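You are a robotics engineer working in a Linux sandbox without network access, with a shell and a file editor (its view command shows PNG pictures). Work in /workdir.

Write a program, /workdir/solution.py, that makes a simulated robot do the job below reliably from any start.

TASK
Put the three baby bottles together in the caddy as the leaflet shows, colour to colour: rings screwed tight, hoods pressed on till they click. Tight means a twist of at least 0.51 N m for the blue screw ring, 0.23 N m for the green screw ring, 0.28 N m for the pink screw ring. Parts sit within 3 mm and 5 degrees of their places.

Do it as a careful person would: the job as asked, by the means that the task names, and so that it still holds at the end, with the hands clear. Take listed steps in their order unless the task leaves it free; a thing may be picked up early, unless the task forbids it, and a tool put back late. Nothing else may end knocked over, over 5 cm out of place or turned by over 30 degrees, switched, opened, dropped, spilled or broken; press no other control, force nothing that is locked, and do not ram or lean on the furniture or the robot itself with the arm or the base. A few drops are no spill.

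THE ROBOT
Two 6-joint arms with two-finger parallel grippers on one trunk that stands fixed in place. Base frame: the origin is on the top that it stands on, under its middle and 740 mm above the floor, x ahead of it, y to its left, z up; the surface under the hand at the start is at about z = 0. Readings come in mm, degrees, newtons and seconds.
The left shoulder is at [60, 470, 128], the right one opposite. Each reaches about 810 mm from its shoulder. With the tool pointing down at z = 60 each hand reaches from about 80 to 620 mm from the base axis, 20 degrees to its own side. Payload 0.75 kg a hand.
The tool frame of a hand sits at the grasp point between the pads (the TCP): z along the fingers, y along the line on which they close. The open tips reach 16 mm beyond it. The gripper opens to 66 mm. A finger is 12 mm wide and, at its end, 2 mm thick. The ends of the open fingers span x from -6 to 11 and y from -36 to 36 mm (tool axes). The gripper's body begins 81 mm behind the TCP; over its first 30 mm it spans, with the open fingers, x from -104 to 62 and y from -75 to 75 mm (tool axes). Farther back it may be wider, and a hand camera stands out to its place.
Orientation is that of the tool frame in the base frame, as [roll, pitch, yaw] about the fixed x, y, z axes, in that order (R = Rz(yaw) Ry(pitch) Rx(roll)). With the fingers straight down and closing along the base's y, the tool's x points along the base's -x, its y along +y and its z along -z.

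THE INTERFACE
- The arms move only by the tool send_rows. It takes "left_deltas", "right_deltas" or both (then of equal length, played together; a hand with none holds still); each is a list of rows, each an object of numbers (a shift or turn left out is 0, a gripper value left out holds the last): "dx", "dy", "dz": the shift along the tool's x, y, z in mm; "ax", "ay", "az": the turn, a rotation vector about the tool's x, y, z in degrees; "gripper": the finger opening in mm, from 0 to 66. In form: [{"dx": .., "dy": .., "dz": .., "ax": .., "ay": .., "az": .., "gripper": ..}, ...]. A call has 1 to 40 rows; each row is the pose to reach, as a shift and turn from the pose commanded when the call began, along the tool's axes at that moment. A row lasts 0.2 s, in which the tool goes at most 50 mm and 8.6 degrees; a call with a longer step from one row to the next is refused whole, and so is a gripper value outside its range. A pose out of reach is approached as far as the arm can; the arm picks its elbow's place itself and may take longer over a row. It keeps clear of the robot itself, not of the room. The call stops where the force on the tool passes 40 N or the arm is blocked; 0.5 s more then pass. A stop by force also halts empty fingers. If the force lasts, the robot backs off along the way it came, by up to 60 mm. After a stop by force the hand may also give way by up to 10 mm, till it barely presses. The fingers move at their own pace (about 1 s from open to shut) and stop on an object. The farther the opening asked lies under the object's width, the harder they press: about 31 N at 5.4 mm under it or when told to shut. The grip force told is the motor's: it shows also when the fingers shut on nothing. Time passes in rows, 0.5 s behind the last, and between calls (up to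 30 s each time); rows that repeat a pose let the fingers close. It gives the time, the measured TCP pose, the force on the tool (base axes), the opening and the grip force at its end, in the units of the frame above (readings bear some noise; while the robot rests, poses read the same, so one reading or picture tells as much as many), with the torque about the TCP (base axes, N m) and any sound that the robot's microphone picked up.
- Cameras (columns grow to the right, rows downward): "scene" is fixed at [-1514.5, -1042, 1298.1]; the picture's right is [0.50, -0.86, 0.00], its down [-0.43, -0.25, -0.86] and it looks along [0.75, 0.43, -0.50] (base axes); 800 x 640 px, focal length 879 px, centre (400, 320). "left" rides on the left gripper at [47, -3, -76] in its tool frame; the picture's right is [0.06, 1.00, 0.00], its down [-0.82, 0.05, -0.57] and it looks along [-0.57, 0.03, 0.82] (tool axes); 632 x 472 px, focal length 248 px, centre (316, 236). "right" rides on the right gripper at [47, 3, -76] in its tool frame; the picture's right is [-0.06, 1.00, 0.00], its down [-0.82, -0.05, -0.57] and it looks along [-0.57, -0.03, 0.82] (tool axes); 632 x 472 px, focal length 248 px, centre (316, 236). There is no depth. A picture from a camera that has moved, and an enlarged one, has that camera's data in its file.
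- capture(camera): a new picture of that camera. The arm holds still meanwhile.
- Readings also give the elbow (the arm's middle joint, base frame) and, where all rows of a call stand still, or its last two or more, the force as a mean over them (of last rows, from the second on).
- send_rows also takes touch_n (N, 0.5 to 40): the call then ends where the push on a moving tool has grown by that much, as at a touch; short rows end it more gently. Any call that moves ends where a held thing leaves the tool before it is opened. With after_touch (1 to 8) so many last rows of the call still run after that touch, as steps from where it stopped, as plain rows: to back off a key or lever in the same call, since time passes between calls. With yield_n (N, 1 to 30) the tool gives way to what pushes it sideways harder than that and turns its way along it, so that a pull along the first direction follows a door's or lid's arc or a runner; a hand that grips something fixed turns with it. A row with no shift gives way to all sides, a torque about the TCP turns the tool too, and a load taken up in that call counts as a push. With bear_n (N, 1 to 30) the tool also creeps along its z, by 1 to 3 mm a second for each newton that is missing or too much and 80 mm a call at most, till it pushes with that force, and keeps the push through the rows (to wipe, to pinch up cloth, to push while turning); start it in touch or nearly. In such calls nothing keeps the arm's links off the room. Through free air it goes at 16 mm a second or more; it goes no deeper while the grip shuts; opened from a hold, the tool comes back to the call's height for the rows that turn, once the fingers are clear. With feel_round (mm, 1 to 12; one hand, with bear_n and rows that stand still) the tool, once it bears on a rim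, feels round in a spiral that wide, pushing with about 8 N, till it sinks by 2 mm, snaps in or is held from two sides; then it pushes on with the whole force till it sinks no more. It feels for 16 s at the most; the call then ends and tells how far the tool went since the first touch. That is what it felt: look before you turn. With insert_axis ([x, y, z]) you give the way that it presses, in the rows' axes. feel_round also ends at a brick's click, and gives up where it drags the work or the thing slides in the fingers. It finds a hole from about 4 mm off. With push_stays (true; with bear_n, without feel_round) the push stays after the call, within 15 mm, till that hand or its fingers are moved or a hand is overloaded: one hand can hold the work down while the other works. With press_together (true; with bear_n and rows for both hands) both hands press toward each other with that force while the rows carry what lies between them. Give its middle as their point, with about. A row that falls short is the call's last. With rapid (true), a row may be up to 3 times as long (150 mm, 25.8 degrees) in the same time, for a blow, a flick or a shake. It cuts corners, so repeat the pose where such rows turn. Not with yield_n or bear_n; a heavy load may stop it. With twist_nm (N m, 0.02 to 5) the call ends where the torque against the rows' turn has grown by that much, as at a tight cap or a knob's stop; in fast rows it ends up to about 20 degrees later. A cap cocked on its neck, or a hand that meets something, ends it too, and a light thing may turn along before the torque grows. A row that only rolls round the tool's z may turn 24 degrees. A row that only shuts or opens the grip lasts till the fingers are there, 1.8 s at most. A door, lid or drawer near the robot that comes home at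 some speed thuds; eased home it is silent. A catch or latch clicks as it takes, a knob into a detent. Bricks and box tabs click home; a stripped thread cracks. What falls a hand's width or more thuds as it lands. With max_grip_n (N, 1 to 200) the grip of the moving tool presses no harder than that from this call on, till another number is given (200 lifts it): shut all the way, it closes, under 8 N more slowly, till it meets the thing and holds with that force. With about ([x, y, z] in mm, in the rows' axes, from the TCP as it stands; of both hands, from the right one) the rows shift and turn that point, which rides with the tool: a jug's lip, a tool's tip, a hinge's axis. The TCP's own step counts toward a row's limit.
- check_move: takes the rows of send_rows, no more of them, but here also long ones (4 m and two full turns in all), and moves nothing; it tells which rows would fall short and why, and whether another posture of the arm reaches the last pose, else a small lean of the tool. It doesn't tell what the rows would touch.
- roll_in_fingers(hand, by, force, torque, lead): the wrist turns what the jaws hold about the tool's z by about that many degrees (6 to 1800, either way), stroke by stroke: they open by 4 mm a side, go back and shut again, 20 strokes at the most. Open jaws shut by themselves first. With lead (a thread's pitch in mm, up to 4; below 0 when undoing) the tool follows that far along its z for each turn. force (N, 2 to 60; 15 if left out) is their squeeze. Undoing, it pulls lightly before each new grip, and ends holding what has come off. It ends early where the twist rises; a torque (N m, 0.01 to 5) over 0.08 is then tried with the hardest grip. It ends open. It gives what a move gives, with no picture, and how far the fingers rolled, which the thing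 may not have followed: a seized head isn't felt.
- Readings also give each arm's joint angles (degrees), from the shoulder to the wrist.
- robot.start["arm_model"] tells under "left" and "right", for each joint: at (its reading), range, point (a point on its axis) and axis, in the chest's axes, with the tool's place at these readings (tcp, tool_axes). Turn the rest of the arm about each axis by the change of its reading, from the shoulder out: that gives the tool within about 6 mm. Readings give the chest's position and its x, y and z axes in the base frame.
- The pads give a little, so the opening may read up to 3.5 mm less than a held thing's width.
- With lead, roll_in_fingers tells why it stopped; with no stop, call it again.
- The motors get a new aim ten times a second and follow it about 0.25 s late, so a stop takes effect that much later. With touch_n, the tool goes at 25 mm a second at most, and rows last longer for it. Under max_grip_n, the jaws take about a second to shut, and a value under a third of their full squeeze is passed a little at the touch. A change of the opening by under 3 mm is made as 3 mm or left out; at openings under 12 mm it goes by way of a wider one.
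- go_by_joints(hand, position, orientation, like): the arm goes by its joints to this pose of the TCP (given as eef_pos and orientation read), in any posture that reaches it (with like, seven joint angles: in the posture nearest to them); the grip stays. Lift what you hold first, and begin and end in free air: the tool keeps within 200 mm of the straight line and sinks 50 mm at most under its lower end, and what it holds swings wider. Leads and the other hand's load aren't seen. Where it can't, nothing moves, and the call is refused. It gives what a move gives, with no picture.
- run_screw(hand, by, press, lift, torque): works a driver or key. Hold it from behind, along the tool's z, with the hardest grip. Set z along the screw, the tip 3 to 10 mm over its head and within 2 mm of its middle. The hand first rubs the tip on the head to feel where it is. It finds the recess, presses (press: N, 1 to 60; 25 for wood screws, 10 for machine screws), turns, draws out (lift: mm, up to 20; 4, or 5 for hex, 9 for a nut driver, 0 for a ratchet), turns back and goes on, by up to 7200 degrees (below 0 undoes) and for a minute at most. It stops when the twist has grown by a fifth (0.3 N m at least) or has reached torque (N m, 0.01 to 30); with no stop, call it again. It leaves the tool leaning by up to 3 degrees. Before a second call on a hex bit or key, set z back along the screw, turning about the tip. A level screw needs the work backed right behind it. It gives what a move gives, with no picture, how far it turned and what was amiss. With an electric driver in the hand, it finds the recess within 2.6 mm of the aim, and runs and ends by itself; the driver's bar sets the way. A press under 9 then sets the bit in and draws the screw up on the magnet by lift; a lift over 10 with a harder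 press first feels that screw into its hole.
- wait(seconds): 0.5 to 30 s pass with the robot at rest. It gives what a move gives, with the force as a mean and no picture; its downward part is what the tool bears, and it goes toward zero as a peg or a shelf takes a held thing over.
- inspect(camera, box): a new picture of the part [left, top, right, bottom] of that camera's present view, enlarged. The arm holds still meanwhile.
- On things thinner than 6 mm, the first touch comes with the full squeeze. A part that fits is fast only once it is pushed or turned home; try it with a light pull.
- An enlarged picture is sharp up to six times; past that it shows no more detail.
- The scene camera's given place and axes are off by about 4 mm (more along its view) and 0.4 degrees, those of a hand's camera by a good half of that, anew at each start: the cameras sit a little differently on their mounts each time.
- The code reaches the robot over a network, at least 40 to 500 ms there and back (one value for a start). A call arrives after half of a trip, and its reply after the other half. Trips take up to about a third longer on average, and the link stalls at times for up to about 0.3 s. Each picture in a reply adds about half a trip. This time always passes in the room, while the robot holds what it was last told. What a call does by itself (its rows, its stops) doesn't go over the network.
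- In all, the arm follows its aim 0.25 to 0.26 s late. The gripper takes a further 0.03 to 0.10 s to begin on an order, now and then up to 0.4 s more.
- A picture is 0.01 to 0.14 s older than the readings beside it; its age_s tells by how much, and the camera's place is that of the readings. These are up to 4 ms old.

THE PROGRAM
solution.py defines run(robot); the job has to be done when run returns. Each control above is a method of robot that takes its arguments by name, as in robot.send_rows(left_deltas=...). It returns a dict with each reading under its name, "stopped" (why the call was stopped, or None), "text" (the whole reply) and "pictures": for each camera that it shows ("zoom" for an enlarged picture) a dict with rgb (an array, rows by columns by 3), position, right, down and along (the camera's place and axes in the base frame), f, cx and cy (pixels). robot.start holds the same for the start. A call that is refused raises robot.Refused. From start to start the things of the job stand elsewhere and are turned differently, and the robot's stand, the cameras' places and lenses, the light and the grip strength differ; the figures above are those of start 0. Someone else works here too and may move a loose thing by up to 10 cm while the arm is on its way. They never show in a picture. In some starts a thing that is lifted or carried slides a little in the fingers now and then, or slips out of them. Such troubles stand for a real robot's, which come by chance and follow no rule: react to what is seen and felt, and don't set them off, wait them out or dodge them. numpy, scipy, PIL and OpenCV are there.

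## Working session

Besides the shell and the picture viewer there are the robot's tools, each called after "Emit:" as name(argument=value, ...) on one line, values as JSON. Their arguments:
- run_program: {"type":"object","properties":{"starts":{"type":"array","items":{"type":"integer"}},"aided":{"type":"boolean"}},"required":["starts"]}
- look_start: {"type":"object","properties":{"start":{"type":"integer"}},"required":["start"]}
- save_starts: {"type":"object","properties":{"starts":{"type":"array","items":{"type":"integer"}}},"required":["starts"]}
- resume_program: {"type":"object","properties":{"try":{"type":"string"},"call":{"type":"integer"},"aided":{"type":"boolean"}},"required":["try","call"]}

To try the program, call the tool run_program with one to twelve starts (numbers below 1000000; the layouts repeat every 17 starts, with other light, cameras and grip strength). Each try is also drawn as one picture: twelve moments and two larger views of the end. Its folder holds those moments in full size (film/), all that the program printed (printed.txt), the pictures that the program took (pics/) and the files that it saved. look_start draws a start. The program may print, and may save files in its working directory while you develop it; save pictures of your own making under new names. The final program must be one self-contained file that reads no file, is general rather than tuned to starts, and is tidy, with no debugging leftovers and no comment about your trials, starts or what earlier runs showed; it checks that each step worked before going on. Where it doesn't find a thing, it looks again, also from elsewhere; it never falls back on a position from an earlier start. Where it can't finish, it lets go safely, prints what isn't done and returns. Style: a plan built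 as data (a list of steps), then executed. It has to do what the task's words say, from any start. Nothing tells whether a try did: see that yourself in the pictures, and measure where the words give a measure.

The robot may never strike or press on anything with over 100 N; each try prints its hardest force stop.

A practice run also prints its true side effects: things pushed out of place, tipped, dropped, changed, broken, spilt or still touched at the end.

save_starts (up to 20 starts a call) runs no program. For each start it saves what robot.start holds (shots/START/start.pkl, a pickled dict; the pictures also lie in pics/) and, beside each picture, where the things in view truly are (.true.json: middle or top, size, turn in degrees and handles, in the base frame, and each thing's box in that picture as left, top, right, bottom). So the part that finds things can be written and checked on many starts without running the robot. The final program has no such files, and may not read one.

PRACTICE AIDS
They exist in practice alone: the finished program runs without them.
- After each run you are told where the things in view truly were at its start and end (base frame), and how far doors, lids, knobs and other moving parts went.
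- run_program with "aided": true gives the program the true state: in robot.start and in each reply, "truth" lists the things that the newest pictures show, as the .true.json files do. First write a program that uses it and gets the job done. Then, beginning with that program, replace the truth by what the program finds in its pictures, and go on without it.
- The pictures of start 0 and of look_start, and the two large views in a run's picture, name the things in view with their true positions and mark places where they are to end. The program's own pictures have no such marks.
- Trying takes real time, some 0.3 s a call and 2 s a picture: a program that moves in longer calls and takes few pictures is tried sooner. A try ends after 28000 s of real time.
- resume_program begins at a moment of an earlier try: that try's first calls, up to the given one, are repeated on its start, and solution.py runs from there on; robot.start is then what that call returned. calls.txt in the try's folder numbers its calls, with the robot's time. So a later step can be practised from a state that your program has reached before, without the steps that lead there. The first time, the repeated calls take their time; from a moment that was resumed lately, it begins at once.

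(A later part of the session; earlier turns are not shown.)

```bash
cd /workdir && cat src/a_geometry.py src/b_arm.py
```

```text
"""Put three baby bottles together in their caddy.

Both hands first look over the table; those pictures locate the parts and calibrate the arms.
Then the steps of PLAN run in the leaflet's order, each guided and checked by close pictures.
Lengths are in mm, angles in degrees.
"""
from collections import namedtuple
from contextlib import suppress
from itertools import islice, product

import cv2
import numpy as np
from scipy.optimize import least_squares
from scipy.spatial.transform import Rotation

COLOURS = ("blue", "green", "pink")
TIGHT_NM = {"blue": 0.51, "green": 0.23, "pink": 0.28}
UP = np.array([0.0, 0.0, 1.0])

# Every part is round: its section as (radius, height) corners, running anticlockwise.
SECTIONS = {
    "bottle": [(0, 0), (22.3, 0), (24.7, 2.8), (24.7, 82), (17, 93), (17.5, 96), (17.5, 102),
               (17, 105.7), (0, 105.7)],
    "teat": [(0, 0), (13, 0), (13, 2.5), (17, 2.5), (17, 4.8), (12.4, 4.8), (12.4, 17.5),
             (10.8, 20), (5.1, 27.6), (5.1, 35.6), (2.8, 38), (0, 39)],
    "ring": [(24.3, 0), (24.3, 3.8), (22.2, 4.3), (22.2, 15), (21.2, 16), (13, 16), (13, 14),
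             (18.5, 14), (18.5, 0), (24.3, 0)],
    "hood": [(0, 0), (25.6, 0), (25.6, 20), (17.6, 48.6), (16.1, 50.2), (0, 50.2)],
    "cup": [(26, 0), (30, 0), (30, 24), (28, 24), (26, 22), (26, 0)],
}
# The tilts of its axis at which each part can rest on the table.
RESTS = {"bottle": (0, 90), "teat": (0, 111), "ring": (0, 100, 180), "hood": (0, 90, 106, 180), "cup": (0,)}
PLATE_TOP = 10.0
CUP_PITCH = 84.0


class Trouble(Exception):
    """A step went wrong in a way that a new attempt may mend."""


# ---------------------------------------------------------------- geometry

def norm(v):
    return np.linalg.norm(v, axis=-1)


def unit(v):
    return v / np.maximum(norm(v), 1e-9)[..., None]


def spin(axis, degrees):
    """Rotation matrices about x, y or z (0, 1, 2), for one angle or an array of them."""
    angle = np.radians(degrees)
    i, j = (axis + 1) % 3, (axis + 2) % 3
    R = np.zeros(np.shape(angle) + (3, 3))
    R[..., axis, axis] = 1
    R[..., i, i] = R[..., j, j] = np.cos(angle)
    R[..., j, i] = np.sin(angle)
    R[..., i, j] = -np.sin(angle)
    return R


def turn(vector):
    return Rotation.from_rotvec(vector, degrees=True).as_matrix()


def turn_of(R):
    return Rotation.from_matrix(R).as_rotvec(degrees=True)


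def angle_between(a, b):
    return np.degrees(np.arccos(np.clip(np.sum(a * b, -1), -1, 1)))


def swing(a, b):
    """The shortest rotation that takes direction a to direction b."""
    axis = np.cross(a, b)
    return turn(unit(axis if norm(axis) > 1e-9 else np.roll(a, 1)) * angle_between(a, b))


def heading(yaw):
    return spin(2, yaw)[..., 0]


def pointing(yaw, lean):
    """Tool orientation: fingers down, then leant to point along yaw, the camera behind them."""
    return spin(2, yaw) @ spin(1, 180.0 - np.asarray(lean))


def raster(section):
    """A section as a table of true and false, at four cells to the mm and with a blank border."""
    corners = np.round(np.array(section) * 4).astype(np.int32) + [0, 1]
    return cv2.fillPoly(np.zeros(corners.max(0)[::-1] + 2, np.uint8), [corners.astype(np.int32)], 1) > 0


SOLIDS = {kind: raster(section) for kind, section in SECTIONS.items()}


class Thing:
    """A round part, placed by the middle of its underside and its axis."""

    def __init__(self, kind, colour, base, axis=UP, dent=0 * UP):
        self.kind, self.colour = kind, colour
        self.base, self.axis = np.array(base, float), np.array(axis, float)
        self.dent = dent        # along which way, and by what share, the fingers flatten it
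        self.section = np.array(SECTIONS[kind], float)
        self.radius, self.height = self.section.max(0)
        self.lost = self.clicked = False

    def __str__(self):
        return self.kind if self.kind == "teat" else f"{self.colour} {self.kind}"

    def at(self, height):
        return self.base + height * self.axis

    @property
    def middle(self):
        return self.at(self.height / 2)

    @property
    def tilt(self):
        return angle_between(self.axis, UP)

    def put(self, like):
        self.base, self.axis, self.lost = like.base, like.axis, False

    def moved(self, shift, R=np.eye(3), about=0 * UP):
        base = about + R @ (self.base - about) + shift
        return Thing(self.kind, self.colour, base, R @ self.axis, R @ self.dent)

    def hides(self, eye, rays, within=np.inf):
        """Which of the sight lines meet it, before the distance within."""
        size = np.hypot(self.radius, self.height / 2)
        nearest = rays @ (self.middle - eye)
        near = (norm(eye + nearest[:, None] * rays - self.middle) < size) & (nearest > 0)
        t = nearest[near, None] + np.arange(-size, size, 1.0)
        start = eye - self.base
        z = start @ self.axis + t * (rays[near] @ self.axis)[:, None]
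        r = np.sqrt(abs(start @ start + 2 * t * (rays[near] @ start)[:, None] + t * t - z * z))
        solid = SOLIDS[self.kind]
        cell = lambda x, count: np.clip(x, 0, count - 1).astype(int)
        met = solid[cell(4 * z + 1.5, solid.shape[0]), cell(4 * r + 0.5, solid.shape[1])]
        near[near] = (met & (t < np.broadcast_to(within, near.shape)[near, None])).any(1)
        return near

    def outline(self, eye, step=2.0):
        """Points of its outline as seen from eye, and the outward direction at each."""
        frame = swing(UP, self.axis)
        e = (eye - self.base) @ frame
        far, side = norm(e[:2]) + 1e-6, np.degrees(np.arctan2(e[1], e[0]))
        corners, edges = self.section[:-1], np.diff(self.section, axis=0)
        normals = unit(edges[:, ::-1] * [1, -1])
        level = np.sum(normals * (corners - [0, e[2]]), 1)    # a face shows where the eye is beyond
        around = lambda rz, a: rz[..., :1] * heading(a) + rz[..., 1:] * UP
        points, outward = [], []
        for i, (corner, edge, normal) in enumerate(zip(corners, edges, normals)):
            if abs(normal[0] * far) > abs(level[i]):
                grazing = np.degrees(np.arccos(level[i] / (normal[0] * far)))
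                start, end = around(self.section[i:i + 2], side + grazing)
                count = max(1, round(norm(np.cross(end - start, unit(start - e))) / step))
                along = corner + (np.arange(count)[:, None] + 0.5) / count * edge
                for angle in (side - grazing, side + grazing):
                    points.append(around(along, angle))
                    outward.append(around(np.tile(normal, (count, 1)), angle))
            if corner[0] > 0 and edges[i - 1] @ normal > 0:
                a = np.linspace(0, 360, int(2 * np.pi * corner[0] / step), endpoint=False)
                shows = [normals[j, 0] * far * np.cos(np.radians(a - side)) > level[j] for j in (i - 1, i)]
                a = a[shows[0] != shows[1]]
                points.append(around(corner, a))
                across = unit(np.cross(heading(a + 90), points[-1] - e))
                outward.append(across * np.sign(np.sum(across * around(normal + normals[i - 1], a), 1))[:, None])
        points, outward = self.base + np.vstack(points) @ frame.T, np.vstack(outward) @ frame.T
        free = ~self.hides(eye, unit(points + 0.5 * outward - eye))
        points -= np.outer((points - self.base) @ unit(self.dent), self.dent)
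        return points[free], outward[free]

    def posts(self):
        """Upright cylinders (x, y, radius, top) that enclose it."""
        if self.tilt > 20:
            return [(*self.at(h)[:2], self.radius + 4, self.at(h)[2] + self.radius)
                    for h in np.linspace(0.15, 0.85, 3) * self.height]
        steps = {"bottle": [(25, 88), (18, 106)], "teat": [(17, 5), (12.5, 22), (6, 39)],
                 "cup": [(48, 0), (30.5, 24)]}.get(self.kind, [(self.radius, self.height)])
        return [(*self.at(h)[:2], r, self.at(h)[2]) for r, h in steps]


def resting(kind, colour, spot, tilt=0, yaw=0):
    """A part at rest with its middle over a spot of the table, its axis tilted toward yaw."""
    thing = Thing(kind, colour, 0 * UP, spin(2, yaw) @ spin(1, tilt) @ UP)
    lowest = (thing.section @ [-norm(thing.axis[:2]), thing.axis[2]]).min()
    return thing.moved(np.r_[(spot - thing.middle)[:2], PLATE_TOP * (kind == "cup") - lowest])

# ---------------------------------------------------------------- the arms

UPPER_ARM = np.array([59.6, 0.0, 300.0])
FOREARM, HAND = 300.0, 199.8
JOINT_LOW = np.array([-64, -100, 22, -150, 20, -168.0])
JOINT_HIGH = np.array([75.3, 66, 155, 150, 122, 168.0])
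JOINT_FRICTION = np.array([0.17, 0.45, 0.2, 0.13, 0.27, 0.22])   # degrees of lag
JOINT_BIAS = np.array([0, 0.3, -0.08, 0, 0, 0])
JOINT_STIFFNESS = np.array([3.7, 4.5, 6.0, 3.0, 1.5, 0.245])    # N m per degree
OPEN = 66.0

# Balls (x, y, z, radius) in the tool frame; a finger's y counts from its pad.
FINGER_BALLS = np.array([(2.5, 1, 11, 5), (-2, 4, 0, 5), (7, 4, 0, 5), (-6, 7, -15, 7),
                         (11, 7, -15, 7), (-9, 10, -30, 10), (14, 10, -30, 10), (-12, 12, -47, 13),
                         (17, 12, -47, 13), (-12, 13, -66, 14), (17, 13, -66, 14)], float)
BODY_BALLS = np.array([(x, y, -91, 16) for x in (-8, 8) for y in (-61, -37, 37, 61)]
                      + [(x, y, -93, 17) for x in (-18, 18) for y in (-14, 14)]
                      + [(x, 0, z, 23) for x in (-55, -90) for z in (-114, -126)]
                      + [(51, 0, -86, 15), (0, 0, -125, 38), (0, 0, -160, 38)], float)


def hand_balls(gap):
    finger = FINGER_BALLS + [0, gap / 2, 0, 0]
    return np.vstack([finger, finger * [1, -1, 1, 1], BODY_BALLS])


class Arm:
    """One arm. Joint angles are always as the motors read them; poses are the true ones."""

    def __init__(self, robot, name):
        self.robot, self.name = robot, name
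        self.side = -1 if name == "left" else 1
        self.shoulder = np.array([60.0, -470.0 * self.side, 128.0])
        self.offset = np.zeros(6)                   # true joint angles less their readings
        self.stand = self.shoulder, np.eye(3)       # the shoulder's true place and turn
        self.wood, self.vividness = None, 1.0       # how its camera shows colours
        self.load = self.in_hand = None             # what it holds, and that in the tool frame
        self.read(robot.start)
        self.aim = self.goal = self.q
        self.way = np.zeros(6)                      # which way each joint moved last
        self.trim = np.zeros(6)                     # how much more they lag than foreseen
        self.in_step = False
        picture = robot.start["pictures"][name]
        p, R = self.chain(self.q)[:2]
        axes = np.array([picture[key] for key in ("right", "down", "along")]).T
        self.drawn_mount = R.T @ (picture["position"] - p), turn(turn_of(R.T @ axes))
        self.mount = self.drawn_mount
        self.focal, self.centre = picture["f"], np.array([picture["cx"], picture["cy"]])
        self.pixels = np.shape(picture["rgb"])[:2]

    # -- kinematics, for one posture or an array of them

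    def chain(self, q):
        """Tool position and orientation, then a point on each joint's axis and that axis."""
        R1 = spin(2, self.side * q[..., 0])
        R3 = R1 @ spin(1, q[..., 1] + q[..., 2])
        R4 = R3 @ spin(2, self.side * q[..., 3])
        R = R4 @ spin(1, q[..., 4]) @ spin(2, self.side * q[..., 5])
        elbow = self.shoulder + R1 @ spin(1, q[..., 1]) @ UPPER_ARM
        wrist = elbow + FOREARM * R3[..., 2]
        shoulder = np.broadcast_to(self.shoulder, elbow.shape)
        points = np.stack([shoulder, shoulder, elbow, wrist, wrist, wrist], -2)
        axes = np.stack([self.side * R1[..., 2], R1[..., 1], R1[..., 1], self.side * R3[..., 2],
                         R4[..., 1], self.side * R[..., 2]], -2)
        return wrist + HAND * R[..., 2], R, points, axes

    def unchain(self, p, R):
        """The joint angles of a tool pose; the arm is stretched toward one that is out of reach."""
        w, upper = p - HAND * R[..., 2] - self.shoulder, norm(UPPER_ARM)
        reach = np.clip(norm(w), 50, upper + FOREARM - 0.01)
        corner = lambda a, b, opposite: np.arccos((a * a + b * b - opposite ** 2) / (2 * a * b))
        up = np.arctan2(norm(w[..., :2]), w[..., 2]) - corner(upper, reach, FOREARM)
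        fore = up + np.pi - corner(upper, FOREARM, reach)
        azimuth = np.arctan2(w[..., 1], w[..., 0])
        second = up - np.arctan2(UPPER_ARM[0], UPPER_ARM[2])
        M = np.swapaxes(spin(2, np.degrees(azimuth)) @ spin(1, np.degrees(fore)), -1, -2) @ R
        return np.degrees(np.stack([
            self.side * azimuth, second, fore - second,
            self.side * np.arctan2(M[..., 1, 2], M[..., 0, 2]), np.arccos(np.clip(M[..., 2, 2], -1, 1)),
            self.side * np.arctan2(M[..., 2, 1], -M[..., 2, 0])], -1))

    def torques(self, q, force, at=None):
        """Joint torques (N m) of a force on the tool's point, or on the point at."""
        p, _, points, axes = self.chain(q)
        arms = (p if at is None else at)[..., None, :] - points
        return np.sum(np.cross(arms, force) * axes, -1) / 1000

    def weight(self, q):
        """Joint torques (N m) of the arm's own weight."""
        p, _, points, _ = self.chain(q)
        ends = points[..., 1, :], points[..., 2, :], points[..., 3, :], p
        return sum(self.torques(q, -9.81 * kg * UP, (a + b) / 2) * (np.arange(6) < joints)
                   for a, b, kg, joints in zip(ends, ends[1:], (1.2, 1.2, 0.9), (2, 3, 6)))

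    def pose(self, q=None):
        p, R = self.chain((self.q if q is None else q) + self.offset)[:2]
        return self.stand[0] + (p - self.shoulder) @ self.stand[1].T, self.stand[1] @ R

    def solve(self, p, R):
        return self.unchain(self.shoulder + (p - self.stand[0]) @ self.stand[1],
                            self.stand[1].T @ R) - self.offset

    def camera(self, p, R):
        return p + R @ self.mount[0], R @ self.mount[1]

    def balls(self, q, gap):
        """Centres and radii of balls that enclose the hand and the two links."""
        (p, R), points = self.pose(q), self.chain(q + self.offset)[2]
        hand = hand_balls(gap)
        centres = [p[..., None, :] + hand[:, :3] @ np.swapaxes(R, -1, -2)]
        for a, b in ((3, 2), (2, 1)):
            start, end = points[..., a:a + 1, :], points[..., b:b + 1, :]
            centres.append(start + (end - start) * np.linspace(0, 1, 6, endpoint=False)[:, None])
        return np.concatenate(centres, -2), np.r_[hand[:, 3], [42] * 12]

    # -- moving

    def read(self, reply):
        reading = lambda key: np.array(reply[f"{self.name}_{key}"], float)
        R = Rotation.from_euler("xyz", reading("orientation"), degrees=True).as_matrix()
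        self.q = self.unchain(reading("eef_pos"), R)
        self.force, self.torque = reading("contact_force"), reading("torque")
        self.gap = float(reading("finger_gap"))
        self.heard = str(reply.get("heard") or "")

    def lead(self, q, way):
        """How far the aim must lie beyond q for joints that move the given way (-1 to 1)."""
        weight = self.weight(q)
        return way * (JOINT_FRICTION + 0.07 * abs(weight)) - 0.11 * weight - JOINT_BIAS + self.trim

    def rows(self, aims, start):
        p0, R0 = self.chain(start)[:2]
        p, R = self.chain(np.array(aims))[:2]
        steps = np.c_[(p - p0) @ R0, turn_of(R0.T @ R)]
        for last, step in zip(steps[:, 3:], steps[1:, 3:]):
            if norm(step - last) > 180:     # count on beyond half a turn
                step -= 360 * unit(step)
        return [dict(zip(("dx", "dy", "dz", "ax", "ay", "az"), map(float, s))) for s in steps]

    def subdivide(self, path, mm, degrees):
        """The postures after path[0], with more put between so that the tool's steps are short."""
        out = []
        for a, b in zip(path, path[1:]):
            p, R = self.chain(np.linspace(a, b, 9))[:2]
            shift = 8 * norm(np.diff(p, axis=0)).max()
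            twist = 8 * norm(turn_of(np.swapaxes(R[:-1], 1, 2) @ R[1:])).max()
            count = int(max(shift / mm, twist / degrees)) + 1
            out += list(np.linspace(a, b, count + 1)[1:])
        return out

    def send(self, aims, gripper=None, **options):
        aims = self.subdivide([self.aim, *aims], 46, 8.2)
        for first in range(0, len(aims), 20):
            part = aims[first:first + 20]
            rows = self.rows(part, self.aim)
            if gripper is not None:
                rows = [dict(row, gripper=float(gripper)) for row in rows]
            reply = self.robot.send_rows(**{f"{self.name}_deltas": rows}, **options)
            self.read(reply)
            self.aim = part[-1]
            stop = reply["stopped"] or ("out of reach" in reply["text"] and "out of reach")
            if stop:
                self.aim, self.in_step = self.q, False
                raise Trouble(f"the {self.name} hand was stopped: {stop}")

    def bear(self, path, push=0 * UP, **options):
        """Go on from the last goal, wherever the tool is held back, and exert a push (N)."""
        aims = []
        for q in path:
            moving = np.clip(abs(q - self.goal) / 0.04, 0, 1)
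            self.way = (1 - moving) * self.way + moving * np.sign(q - self.goal)
            self.goal = q
            aims.append(q + self.lead(q, self.way) + self.torques(q, push) / JOINT_STIFFNESS)
        self.send(aims + aims[-1:], **options)

    def follow(self, path, **options):
        """Go through these postures in free air, and learn from where the joints come to rest."""
        self.goal = self.q
        self.bear(path, **options)
        self.trim = self.trim + 0.6 * np.clip(self.goal - self.q, -1.5, 1.5)
        self.goal = self.q

    def straight(self, p, R, step, start=None):
        """Postures along the straight line to a pose."""
        p0, R0 = start or self.pose()
        twist = turn_of(R0.T @ R)
        count = int(max(norm(p - p0) / step, norm(twist) / 6)) + 1
        t = np.arange(1, count + 1)[:, None] / count
        return self.solve(p0 + t * (p - p0), R0 @ turn(t * twist))

    def line(self, p, R, step=15):
        self.follow(self.straight(p, R, step))

    def settle(self, p, R, across=0.8, along=2.0):
        """Go to a pose and correct until the readings agree with it."""
        for _ in range(8):
            now = self.pose()
            if norm((now[0] - p)[:2]) < across and abs(now[0][2] - p[2]) < along and norm(turn_of(R.T @ now[1])) < 2:
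                break
            self.line(p, R)

    def grip(self, gap, force=200):
        self.send([self.aim], gripper=gap, max_grip_n=force)

    def relax(self):
        """Stop pushing, and stay where the tool is."""
        self.way, self.goal = np.zeros(6), self.q
        self.bear([self.q])

    def fall_in_step(self):
        """In free air: make the robot's commanded pose known again, as after a stop."""
        if self.in_step:
            return
        self.trim = self.way = np.zeros(6)
        aim = self.q + self.lead(self.q, 0)
        p, R = self.chain(aim)[:2]
        try:
            self.read(self.robot.go_by_joints(
                hand=self.name, position=p.tolist(), like=np.insert(aim, 2, 0).tolist(),
                orientation=Rotation.from_matrix(R).as_euler("xyz", degrees=True).tolist()))
        except self.robot.Refused:
            return
        self.aim, self.in_step = aim, True

    def allowed(self, path):
        """Ask the robot whether it would follow these postures."""
        path = self.subdivide([self.aim, *path], 60, 20)
        keep = np.unique(np.linspace(0, len(path) - 1, 40).round().astype(int))
        rows = self.rows([path[i] for i in keep], self.aim)
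        try:
            return "fall short" not in self.robot.check_move(**{f"{self.name}_deltas": rows})["text"]
        except self.robot.Refused:
            return True
```

```bash
cd /workdir && cat src/f_job.py
```

```text
# ---------------------------------------------------------------- grasps

PINCH = np.array([2.5, 0.0, 8.0])       # the middle of the pads, in the tool frame
TIPS = np.array([3.0, 0.0, 16.0])
YAWS = np.arange(0.0, 360, 10)
LEANS = range(-40, 51, 10)
BACK = 65.0                             # how far from a part the hand stops to look at it

Handling = namedtuple("Handling", [
    "pinch",        # the height at which the part is pinched
    "squeeze",      # how hard (N)
    "gaps",         # the openings which show that it is held
    "soft",         # the opening under which it is dented
    "lean",         # the handiest lean of the fingers
    "seat",         # its height above the bottle's foot when it is in place
    "entry",        # how far above that place the fit gets close
    "drop",         # how far above that place it is let go
    "righting"])    # a tilt from which it falls upright
HANDLING = {
    "bottle": Handling(68, 200, (44, 53), 40, 20, 0, 24, 0, 8),
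    "teat": Handling(18.5, 12, (13, 23), 25, 10, 103, 3, 0, 25),
    "ring": Handling(14, 200, (39, 51), 38, 0, 101, 8, 0, 40),
    "hood": Handling(14, 200, (37, 53), 49.3, 10, 99, 12, 7, 20),
}
THREAD_LEAD, THREAD_DEPTH = 4.0, 6.0
# The arm and lean that turn a ring, a stroke's first and last yaw, and the final twist's yaw and way.
Screwing = namedtuple("Screwing", "arm lean first last yaw way")
CUP_PLAY = 11.0                         # how far a bottle leans before it jams in its cup


def grasp(thing, yaw, lean):
    """The tool pose that pinches a part; yaw and lean count from the part's axis."""
    R = swing(UP, thing.axis) @ pointing(yaw, lean)
    return thing.at(HANDLING[thing.kind].pinch) - R @ PINCH, R


def in_tool(thing, p, R):
    return thing.moved(-R.T @ p, R.T)


def backed(p, R, distance):
    return p - distance * R[..., 2], R


def poking(thing, yaw, lean, height):
    """The tool pose with the shut fingers' tips at a height over a part."""
    R = pointing(yaw, lean)
    return thing.at(thing.height + height) - R @ TIPS, R


def wrenched(pose, ring, way, tilt, twist):
    """A pose on a ring, twisted clockwise and tilted toward way, the bottle following as it can."""
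    grip, axis, leaning = ring.at(HANDLING["ring"].pinch), np.cross(UP, way), min(tilt, CUP_PLAY)
    to = grip + (grip[2] - PLATE_TOP) * (turn(leaning * axis) @ UP - UP) + 0.23 * leaning * UP
    R = turn(tilt * axis) @ spin(2, -np.asarray(twist, float))
    return to + (R @ (pose[0] - grip)[..., None])[..., 0], R @ pose[1]


def ring_grasp(ring, yaw, lean):
    """Leaning fingers go down to the ring's flange, or their corners would slip off its edge."""
    p, R = grasp(ring, yaw, lean)
    return p - 6 * (abs(lean) > 10) * UP, R


def sweep(first, last):
    return np.linspace(first, last, int(abs(last - first) / 7) + 2)


def jamming_tilt(ring):
    return CUP_PLAY + 8 * TIGHT_NM[ring.colour]


def level_jaws(ease, R):
    """Rule out the poses in which the fingers close upward or downward."""
    return np.where(abs(R[..., 2, 1]) < 0.2, ease - 20 * abs(R[..., 2, 1]), -99)


def place_poses(goal, under, in_hand, yaw, lean):
    """Tool poses that hold a part at its goal, and over it."""
    R = grasp(goal, yaw, lean)[1] @ swing(in_hand.axis, pointing(0, lean).T @ UP)
    p = goal.base - R @ in_hand.base
    rise = max([t.at(t.height)[2] - goal.base[2] for t in under] + [0]) + 20
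    return (p, R), (p + rise * UP, R)


class Planner:
    """Chooses hands, grasps and places by the room that they leave."""

    def __init__(self, room):
        self.room = room
        self.setbacks = 0

    def whim(self, *shape):
        """Chance bonuses which see to it that a step that failed is not tried in just the same way."""
        return 3 * self.setbacks * self.room.random.random(shape)

    def pick_ease(self, arm, thing, lean):
        p, R = grasp(thing, YAWS, lean)
        return level_jaws(self.room.ease(arm, [backed(p, R, BACK), (p + 35 * UP, R), (p, R)], skip=[thing]), R)

    def place_ease(self, arm, thing, goal, under, lean, in_hand=None):
        in_hand = in_hand or in_tool(goal, *grasp(goal, 0, lean))
        down, over = place_poses(goal, under, in_hand, YAWS, lean)
        ease = np.minimum(self.room.ease(arm, [over], skip=[thing, *under], held=in_hand),
                          self.room.ease(arm, [down, backed(*down, 45)], skip=[thing, *under]))
        return level_jaws(ease, down[1])

    def best_yaw(self, arm, ease, poses):
        """Of the yaws with the most room, one that the arm gets to without much turning."""
        way = norm(arm.solve(*poses) - arm.q)
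        around = np.minimum(np.roll(ease, 1), np.roll(ease, -1)).clip(0)
        best = np.argmax(ease + 0.2 * around - 0.02 * way + self.whim(len(YAWS)) - 99 * (ease < CRAMPED))
        if ease[best] < CRAMPED:
            raise Trouble(f"the {arm.name} hand has no room there")
        return YAWS[best]

    def grasps(self, thing):
        """The arms and leans that can pick a part up, and how much room each has."""
        leans = LEANS if thing.tilt < 20 else range(-170, 180, 10)
        options = [(arm, lean, self.pick_ease(arm, thing, lean).max())
                   for arm in self.room.arms for lean in leans]
        return [option for option in options if option[2] > CRAMPED]

    def carry(self, thing, grasps, goal, under=()):
        """The arm and lean with the most room at both ends, or None."""
        options = []
        for arm, lean, start in grasps:
            end = self.place_ease(arm, thing, goal, under, lean).max()
            if end > CRAMPED and (lean in LEANS or not under):
                reach = max(norm(t.base - arm.shoulder) for t in (thing, goal))
                odd = abs(lean - HANDLING[thing.kind].lean) if thing.tilt < 20 else 0
                room = min(start, end) + 0.3 * (start + end)
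                options.append((room - 0.01 * reach - 0.25 * odd + self.whim(), (arm, lean)))
        return max(options, key=lambda option: option[0])[1] if options else None

    def free_spots(self, thing, *near):
        """Empty spots of the table, spread out, and first those on the way between the points."""
        spots = np.insert(np.mgrid[150:480:30, -540:541:30].reshape(2, -1).T, 2, 0, 1).astype(float)
        free = np.min([norm((spots - t.middle)[:, :2]) - t.radius for t in self.room.standing(thing)], 0)
        cost = sum(norm(spots - point) for point in near) - 4 * free.clip(0, 110)
        chosen = []
        for i in np.argsort(cost):
            if free[i] > 60 and all(norm(spots[i] - spot) > 45 for spot in chosen):
                chosen.append(spots[i])
        return chosen[:25]

    def relay(self, thing, grasps, goal, under):
        """Where to put a part down on the way: nearer its goal, upright, or better turned to be righted."""
        spots = self.free_spots(thing, thing.middle, goal.base)
        tilts = [0] if thing.tilt < 20 else [0, HANDLING[thing.kind].righting, RESTS[thing.kind][1]]
        for tilt in tilts:
            for spot in spots:
                inward = self.room.arms[int(spot[1] < 0)].shoulder - spot
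                yaw = np.degrees(np.arctan2(inward[1], inward[0]))
                for yaw in yaw + np.array([0, 60, -60, 180] if tilt else [0]):
                    stand = resting(thing.kind, thing.colour, spot, tilt, yaw)
                    carry = self.carry(thing, grasps, stand)
                    if carry and (thing.tilt > 20 or self.carry(thing, self.grasps(stand), goal, under)):
                        return stand, carry
        raise Trouble(f"no hand can take the {thing} to its place")

    def peeking(self, arm, goal, under, p, R):
        """A posture near that pose from which the camera sees past the load onto its goal."""
        mouth = Thing("ring", goal.colour, goal.at(-8 if len(under) > 1 else 8))
        shifts = np.mgrid[-40:61:20, -60:61:30, 4:55:25].reshape(3, -1).T
        ahead = unit(np.cross(R[:, 1], UP))
        spots = p + shifts @ [ahead, np.cross(UP, ahead), UP]
        Rs = np.broadcast_to(R, (len(spots), 3, 3))
        ease = self.room.ease(arm, [(spots, Rs), ((spots + p) / 2, Rs)], skip=under, held=arm.in_hand)
        cost = 0.0025 * norm(shifts) + 0.03 * np.maximum(12 - ease, 0)
        best, score = p, -np.inf
        for i in np.argsort(cost):
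            if ease[i] > CRAMPED and 0.8 - cost[i] > score:
                others = self.room.standing(*under) + [arm.in_hand.moved(spots[i], R)]
                view = View(arm, arm.solve(spots[i], R))
                seen = 0.5 * min(view.share_seen(under, others), 0.8) + 0.4 * view.share_seen([mouth], others)
                if seen - cost[i] > score:
                    best, score = spots[i], seen - cost[i]
        return arm.solve(best, R)

    def viewpoint(self, handiest, point, distance, leans, unlike=()):
        """An arm and a near posture to look at a point, from another side than the given places."""
        R = pointing(YAWS[:, None], np.array(leans))
        for arm in (handiest, self.room.other(handiest)):
            p = point - R @ (arm.mount[0] + distance * arm.mount[1][:, 2])
            q, ease = arm.solve(p, R), self.room.ease(arm, [(p, R)])
            eyes = unit((p + R @ arm.mount[0] - point)[..., :2])
            alike = sum(np.maximum(80 - angle_between(eyes, unit((eye - point)[:2])), 0) for eye in unlike)
            worth = ease - 0.1 * norm(q - arm.q) - 0.5 * alike + self.whim(*ease.shape)
            if ease.max() > CRAMPED:
                return arm, q[ease > CRAMPED][np.argmax(worth[ease > CRAMPED])]
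        raise Trouble("there is no place to look from")

    def pressing(self, stack):
        """The arm, yaw and lean with which to press on a stack."""
        poses = lambda lean: [poking(stack[-1], YAWS, lean, height) for height in (0, 40)]
        options = [(arm, lean, self.room.ease(arm, poses(lean), skip=stack))
                   for arm, lean in product(self.room.arms, LEANS)]
        arm, lean, ease = max(options, key=lambda option: option[2].max() - 0.2 * abs(option[1])
                              - 0.03 * norm(stack[0].base - option[0].shoulder))
        return arm, self.best_yaw(arm, ease, poses(lean)[1]), lean

    def screwing(self, stack, ways):
        """How to screw the top of a stack down, given the ways in which its bottle may be tilted."""
        ring, options = stack[-1], []
        for arm, lean in product(self.room.arms, LEANS):
            pose = ring_grasp(ring, YAWS, lean)
            free = self.room.ease(arm, [pose, backed(*pose, BACK)], skip=stack)
            for way in ways:
                tilted = wrenched(pose, ring, way, jamming_tilt(ring), 0)
                ease = np.minimum(free, self.room.ease(arm, [tilted], gap=38, skip=stack) + 2)
                ease = np.min([np.roll(ease, k) for k in range(3)], 0)
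                worth = np.minimum(ease, 8) - 20 * abs(heading(YAWS - 10) @ way)   # jaws along the way
                best = np.argmax(worth - 99 * (ease < 0))
                if ease[best] > 0:
                    after, before = (np.argmin(np.roll(free, -best)[order] > CRAMPED)
                                     for order in (slice(None), slice(None, None, -1)))
                    stroke = YAWS[best] + 10 * np.arange(max(after - 1, 0), -max(before, 3) - 1, -1)
                    reach = norm(tilted[0][best] - HAND * tilted[1][best, :, 2] - arm.shoulder)
                    score = worth[best] + min(len(stroke), 18) / 3 - 0.3 * abs(lean) - max(reach - 560, 0) / 10
                    options.append((score + self.whim(), Screwing(arm, lean, stroke[0], stroke[-1], YAWS[best], way)))
        if not options:
            raise Trouble(f"no hand has room to turn the {ring}")
        return max(options, key=lambda option: option[0])[1]


# ---------------------------------------------------------------- the job

class Job:
    def __init__(self, robot):
        self.robot = robot
        self.arms = [Arm(robot, "left"), Arm(robot, "right")]
        self.room = Room(self.arms)
        self.planner = Planner(self.room)
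        self.stacks = {}        # for each colour its cup and what stands in it, from the bottom up
        self.busy = self.arms[0]
        self.overviews = []

    def loose(self):
        return self.room.standing(*sum(self.stacks.values(), []))

    def park(self, arm):
        posture = view_posture(arm, VIEWS[-1])
        if norm(arm.q - posture) > 5:
            self.busy = arm
            self.room.travel(arm, posture)

    def go(self, arm, posture):
        self.park(self.room.other(arm))
        self.busy = arm
        self.room.travel(arm, posture)

    # -- looking

    def capture(self, arm):
        return Picture(arm, self.robot.capture(camera=arm.name)["pictures"][arm.name])

    def look_around(self):
        """Survey the table; each further attempt adds pictures from other places."""
        change = len(self.overviews) / (2 * len(VIEWS)) * np.array([-7, -15, 10, 20, 0])
        for arm in sorted(self.arms, key=lambda arm: -arm.q[0]):
            for view in VIEWS:
                with suppress(Trouble):
                    self.go(arm, view_posture(arm, view + change))
                self.overviews.append(self.capture(arm))
        survey(self.room, self.overviews)
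        self.stacks = {t.colour: [t] for t in self.room.things if t.kind == "cup"}
        if len(self.room.things) < len(SECTIONS) * len(COLOURS):
            raise Trouble("not all of the parts are in sight")
        self.overviews.clear()

    def look(self, arm):
        """Take a picture, and note any loose part in it that is no longer where it was."""
        picture = self.capture(arm)
        picture.classify()
        picture.held = [arm.in_hand.moved(*picture.tool)] if arm.load else []
        self.notice_caddy(picture)
        for thing in self.loose():
            others = self.room.standing(thing) + picture.held
            if not thing.lost and norm(thing.middle - picture.eye) < 350 and picture.share_seen([thing], others) > 0.8:
                thing.lost = picture.fit([thing], others, give=(4, 4, 3)).support < 0.35
            if thing.lost:
                self.notice(picture, thing, others)
        return picture

    def notice_caddy(self, picture):
        """Look for the caddy, with all that stands in it, around its last place."""
        things = sum(self.stacks.values(), [])
        if any(thing.lost for thing in things):
            fits = [picture.fit([t.moved([x, y, 0]) for t in things], self.loose() + picture.held,
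                                give=(10, 10, 0.5), sway=(0.2, 0.2, 5))
                    for x, y in product(range(-105, 106, 35), repeat=2) if np.hypot(x, y) < 120]
            best = max(fits, key=lambda fit: fit.support * (fit.seen > 0.5))
            if best.support > 0.55 and best.seen > 0.5:
                for stack in self.stacks.values():
                    self.shift(stack, best.things[things.index(stack[0])])

    def notice(self, picture, thing, others):
< truncated lines 301-312 >
...3, 3, 5), (8, 8, 0))
                         for tilt in (12, 30, 50) for yaw in range(0, 360, 45)]
        fits = [fit for fit in fits if fit.support > 0.65 and fit.seen > 0.5]
        if fits:
            thing.put(max(fits, key=lambda fit: fit.support - norm(fit.thing.base - thing.base) / 2000).thing)

    def search(self, thing):
        """Look for a lost part: first around its last place, then over the whole table."""
        arms, eyes = sorted(self.arms, key=lambda arm: norm(arm.pose()[0] - thing.base)), []
        for arm in arms:
            for distance in (270, 340):
                with suppress(Trouble):
                    point = np.r_[thing.middle[:2], 40]
                    self.go(*self.planner.viewpoint(arm, point, distance, (-10, 0, 10), eyes))
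                    eyes.append(self.look(self.busy).eye)
                if not thing.lost:
                    return
        for arm in arms:
            for view in VIEWS:
                with suppress(Trouble):
                    self.go(arm, view_posture(arm, view))
                    self.look(arm)
                if not thing.lost:
                    return
        print(f"the {thing} is nowhere to be seen")
        thing.lost = False

    def find_lost(self):
        for thing in self.room.standing():
            if thing.lost:
                self.search(thing)

    def locate(self, picture, things):
        """Set the place of a part or a stack by a picture."""
        fit = picture.fit(things, self.room.standing(*things) + picture.held, give=(6, 6, 0.5), sway=(0.2, 0.2, 5))
        if not fit.good:
            things[0].lost = True
            self.notice_caddy(picture)
            raise Trouble(f"the {things[0]} is not where it was")
        self.shift(things, fit.thing)

    @staticmethod
    def shift(things, found):
        """Slide things over the table until the first is where it was found."""
        shift = (found.base - things[0].base) * [1, 1, 0]
        for thing in things:
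            thing.base, thing.lost = thing.base + shift, False
        if things[0].tilt > 20:
            things[0].axis = found.axis

    def see_load(self, arm, picture):
        """Measure how the part sits in the fingers: as it was gripped, slid down, or swung round."""
        def fit(slid, swung, mm):
            guess = arm.in_hand.moved(0, spin(1, swung), PINCH).moved(*picture.tool).moved(-slid * UP)
            found = picture.fit([guess], give=(mm, 0.4, mm), sway=(0.7, 1.5 * mm, 0.7), frame=picture.tool[1])
            found.worth = found.support - 0.06 * (slid > 0) - 0.01 * slid - 0.25 * (mm > 1)
            return found

        arm.in_hand.dent = np.array([0, max(1 - arm.gap / HANDLING[arm.load.kind].soft, 0), 0])
        fits = [fit(slid, 0, 0.7) for slid in (0, 2.5, 5, 7.5, 10)]
        if max(found.support for found in fits) < 0.6:
            fits += [fit(0, swung, 4) for swung in (0, -12, 12, -25, 25, -45, 45)]
        best = max(fits, key=lambda found: found.worth + found.good)
        if not best.good:
            raise Trouble(f"the {arm.load} is not seen in the fingers")
        arm.in_hand, picture.held = in_tool(best.thing, *picture.tool), [best.thing]

    def check_top(self, stack):
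        """By slanting pictures: whether the top part of a stack sits in its place."""
        top, point, eyes = stack[-1], stack[1].at(100 if len(stack) > 2 else 60), []
        for _ in range(3):
            self.go(*self.planner.viewpoint(self.busy, point, 185, (20, 30), eyes))
            picture = self.look(self.busy)
            eyes.append(picture.eye)
            self.locate(picture, stack)
            fit = picture.fit([top], self.room.standing(top), give=(1, 1, 4), sway=(3, 3, 0))
            if (fit.support > (0.7 if top.kind == "teat" else 0.45) and fit.thing.tilt < 5
                    and norm(fit.thing.middle - top.middle) < 3):
                return True
        return False

    # -- picking and placing

    def seat(self, thing, stack):
        return Thing(thing.kind, thing.colour, [*stack[-1].base[:2], PLATE_TOP + HANDLING[thing.kind].seat])

    def pick(self, arm, thing, lean):
        yaw = self.planner.best_yaw(arm, self.planner.pick_ease(arm, thing, lean), grasp(thing, YAWS, lean))
        self.go(arm, arm.solve(*backed(*grasp(thing, yaw, lean), BACK)))
        for distance, leeway in ((35, 15), (8, 5)):
            before = thing.moved(0)
            self.locate(self.look(arm), [thing])
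            if norm(thing.base - before.base) > leeway or angle_between(thing.axis, before.axis) > 20:
                raise Trouble(f"the {thing} has moved")
            p, R = grasp(thing, yaw, lean)
            arm.line(*backed(p, R, (p - arm.pose()[0]) @ R[:, 2] - 8))
            arm.line(*backed(p, R, distance))
        arm.settle(p, R, 1.2, 1.5)
        pose = arm.pose()
        arm.grip(0, HANDLING[thing.kind].squeeze)
        self.check_hold(arm, thing)
        arm.load, arm.lean, held = thing, lean, in_tool(thing, *pose)
        arm.in_hand = held.moved([0, -held.at(HANDLING[thing.kind].pinch)[1], 0])
        arm.line(p + 35 * UP, R, 10)

    def check_hold(self, arm, thing):
        low, high = HANDLING[thing.kind].gaps
        if not low < arm.gap < high:
            raise Trouble(f"the {thing} is not in the fingers")

    def poses_at(self, arm, goal, under, yaw=None):
        """The yaw with which to put the load down, and the tool's poses at its goal and over it."""
        if yaw is None:
            ease = self.planner.place_ease(arm, arm.load, goal, under, arm.lean, arm.in_hand)
            yaw = self.planner.best_yaw(arm, ease, place_poses(goal, under, arm.in_hand, YAWS, arm.lean)[1])
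        return yaw, *place_poses(goal, under, arm.in_hand, yaw, arm.lean)

    def place(self, arm, stack):
        """Put the load on top of a stack."""
        thing, handling = arm.load, HANDLING[arm.load.kind]
        for _ in range(4):
            before, axis = self.seat(thing, stack), arm.in_hand.axis
            yaw, _, over = self.poses_at(arm, before, stack)
            self.go(arm, self.planner.peeking(arm, before, stack, *over))
            self.check_hold(arm, thing)
            picture = self.look(arm)
            self.see_load(arm, picture)
            self.locate(picture, stack)
            goal = self.seat(thing, stack)
            if norm(goal.base - before.base) > 10 or angle_between(axis, arm.in_hand.axis) > 10:
                continue
            _, (p, R), over = self.poses_at(arm, goal, stack, yaw)
            arm.line(*over)
            arm.settle(over[0] - 12 * UP, R, 2, 4)
            arm.settle(p + (handling.entry + 7) * UP, R, 0.8, 3)
            if self.set_down(arm, p + handling.drop * UP, R, [1.5, 2.5, 3.5]):
                if thing.kind == "teat":    # its plug is too short for the height to tell that it is in
                    self.rub(arm, p, R, 3)
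                return self.let_go(arm, goal)
            arm.line(*over)
        raise Trouble(f"the {thing} does not go into its place")

    def lay_down(self, arm, stand):
        """Put the load on the table, to be picked up anew."""
        thing = arm.load
        yaw, _, over = self.poses_at(arm, stand, [])
        self.go(arm, arm.solve(*over))
        with suppress(Trouble):
            self.see_load(arm, self.look(arm))
        _, down, over = self.poses_at(arm, stand, [], yaw)
        arm.line(*over)
        self.set_down(arm, *down, [])
        self.let_go(arm, stand)
        thing.lost = True

    def set_down(self, arm, p, R, radii):
        """Lower the load; where it catches on a rim, rub it round at these radii until it slips in."""
        for _ in range(20):
            high = arm.pose()[0][2] - p[2]
            step = min(high + 3, 9)
            arm.bear(arm.straight(p + (high - step) * UP, R, 4))
            now = arm.pose()[0][2] - p[2]
            if now < 0 or now < 2.5 and step < 9:
                return True
            if high - now < 0.4 * step:
                if not radii:
                    break
                self.rub(arm, p + now * UP, R, radii.pop(0))
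        return False

    @staticmethod
    def rub(arm, p, R, radius):
        circle = radius * heading(np.arange(0, 361, 30))
        arm.bear(arm.solve(p + np.vstack([circle, 0 * UP]), R), -6 * UP)

    def let_go(self, arm, place):
        arm.grip(OPEN)
        arm.load.put(place)
        arm.load = arm.in_hand = None
        arm.line(*backed(*arm.pose(), 45))

    def put(self, kind, colour):
        """Add a part to the stack of its colour."""
        stack = self.stacks[colour]
        if stack[-1].kind != kind:
            self.fetch(kind, stack)
        self.find_lost()
        if not self.check_top(stack):
            stack.pop().lost = True
            raise Trouble(f"the {kind} does not sit in its place")

    def fetch(self, kind, stack):
        """Take a part to the top of a stack, by way of other places on the table if need be."""
        for _ in range(5):
            self.find_lost()
            thing = min((t for t in self.loose() if t.kind == kind and t.colour in (stack[0].colour, "cream")),
                        key=lambda t: norm(t.base - stack[0].base))
            goal, grasps = self.seat(thing, stack), self.planner.grasps(thing)
            carry = self.planner.carry(thing, grasps, goal, stack) if thing.tilt < 60 else None
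            if carry:
                break
            stand, (arm, lean) = self.planner.relay(thing, grasps, goal, stack)
            self.pick(arm, thing, lean)
            self.lay_down(arm, stand)
        else:
            raise Trouble(f"the {thing} cannot be brought to stand")
        arm, lean = carry
        self.pick(arm, thing, lean)
        self.place(arm, stack)
        stack.append(thing)

    def recover(self):
        """After trouble: get the hand clear and empty."""
        arm = self.busy
        if arm.load:
            try:
                arm.grip(0, HANDLING[arm.load.kind].squeeze)
                self.check_hold(arm, arm.load)
            except Trouble:
                arm.load.put(arm.in_hand.moved(*arm.pose()))
                arm.load.lost = True
                arm.load = arm.in_hand = None
        if not arm.load:
            arm.relax()
            arm.grip(OPEN)
        p, R = arm.pose()
        if p[2] < 200:
            with suppress(Trouble):
                arm.line(*((p + 45 * UP, R) if arm.load else backed(p, R, 50)))
        if arm.load:
            for spot in self.planner.free_spots(arm.load, p):
                for tilt in RESTS[arm.load.kind]:
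                    stand = resting(arm.load.kind, arm.load.colour, spot, tilt)
                    if self.planner.place_ease(arm, arm.load, stand, [], arm.lean, arm.in_hand).max() > CRAMPED:
                        return self.lay_down(arm, stand)
            raise Trouble(f"there is no place to put the {arm.load} down")

    # -- screwing a ring tight

    def take_ring(self, ring, how, yaw):
        how.arm.settle(*ring_grasp(ring, yaw, how.lean), 1.5, 1.5)
        how.arm.grip(0)
        self.check_hold(how.arm, ring)
        how.arm.relax()

    def run_down(self, ring, how):
        """Turn the ring down its thread, pressing so that the bottle doesn't turn along."""
        arm, floor = how.arm, PLATE_TOP + HANDLING["ring"].seat - THREAD_DEPTH
        left = 360 * (ring.base[2] - floor) / THREAD_LEAD + 130
        while left > 0:
            self.take_ring(ring, how, how.first)
            by = min(left, how.first - how.last)
            path = arm.solve(*wrenched(arm.pose(), ring, UP, 0, sweep(0, by)))
            arm.bear([path[0], *path], -18 * UP)
            arm.relax()
            arm.grip(OPEN - 4)
            left -= by
            ring.base[2] = max(floor, ring.base[2] - by * THREAD_LEAD / 360)
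            arm.follow(arm.solve(*ring_grasp(ring, sweep(how.first - by, how.first if left else how.yaw), how.lean)))

    def wrench(self, ring, how):
        """Tilt the bottle until it jams in its cup, and twist the ring; tell whether it got tight."""
        arm, doubt = how.arm, 0.1 + 0.002 * abs(how.lean)     # the joints' friction shows in the torque
        wanted = 1.3 * TIGHT_NM[ring.colour] + doubt
        self.take_ring(ring, how, how.yaw)
        start, twist, torque, harder = arm.pose(), 0.0, 0.0, 0
        held = lambda tilt, twist: arm.solve(*wrenched(start, ring, how.way, tilt, twist))
        turned = lambda: arm.pose()[1] @ start[1].T
        with suppress(Trouble):
            arm.bear([arm.q] * 2, -15 * UP)
            while torque < wanted and twist < 28:
                arm.bear([held(jamming_tilt(ring), twist)] * 2, (5 + 2 * harder) * how.way - (20 + harder) * UP)
                before, torque = torque, max(torque, arm.torque @ turned() @ UP)
                if twist and torque < before + 0.07 and norm(arm.force) < 31:     # the bottle slips
                    harder = min(harder + 1, 7)
                twist += np.clip((wanted - torque) / 0.07, 1.5, 4)
        twist = -turn_of(turned())[2]
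        arm.bear([held(5, twist), held(0, twist), held(0, twist)], -12 * UP)
        arm.relax()
        arm.grip(OPEN - 4)
        return torque >= wanted

    def tighten(self, kind, colour):
        self.find_lost()
        stack = self.stacks[colour]
        ring, middle = stack[-1], self.stacks["green"][0].base
        row = unit(self.stacks["pink"][0].base - middle)
        inward = [way for way in (row, -row) if way @ (ring.base - middle) < CUP_PITCH / 2]
        how = self.planner.screwing(stack, inward)
        arm, before = how.arm, lambda distance: backed(*ring_grasp(ring, how.first, how.lean), distance)
        self.go(arm, arm.solve(*before(BACK)))
        self.locate(self.look(arm), stack)
        arm.line(*before(BACK - 10))
        arm.line(*before(8))
        self.run_down(ring, how)
        tight = self.wrench(ring, how)
        arm.line(*backed(*arm.pose(), 45))
        if not (self.check_top(stack) and tight):
            raise Trouble(f"the {ring} is not tight")

    # -- pressing a hood on

    def press(self, kind, colour):
        """Press on the top of a stack with shut fingers, harder and harder, until it clicks."""
        self.find_lost()
        stack = self.stacks[colour]
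        arm, yaw, lean = self.planner.pressing(stack)
        hood, above = stack[-1], lambda height: poking(stack[-1], yaw, lean, height)
        self.go(arm, arm.solve(*above(40)))
        self.locate(self.look(arm), stack)
        arm.grip(0, 10)
        arm.settle(*above(10), 1.5, 3)
        for force in range(10, 47, 6):
            try:
                arm.bear([arm.solve(*above(0))] * 2, -force * UP)
            finally:
                hood.clicked |= "snap" in arm.heard
            if hood.clicked:
                break
        arm.line(*above(30))
        arm.grip(OPEN)
        if not (self.check_top(stack) and hood.clicked):
            raise Trouble(f"the {hood} has not clicked on")
```

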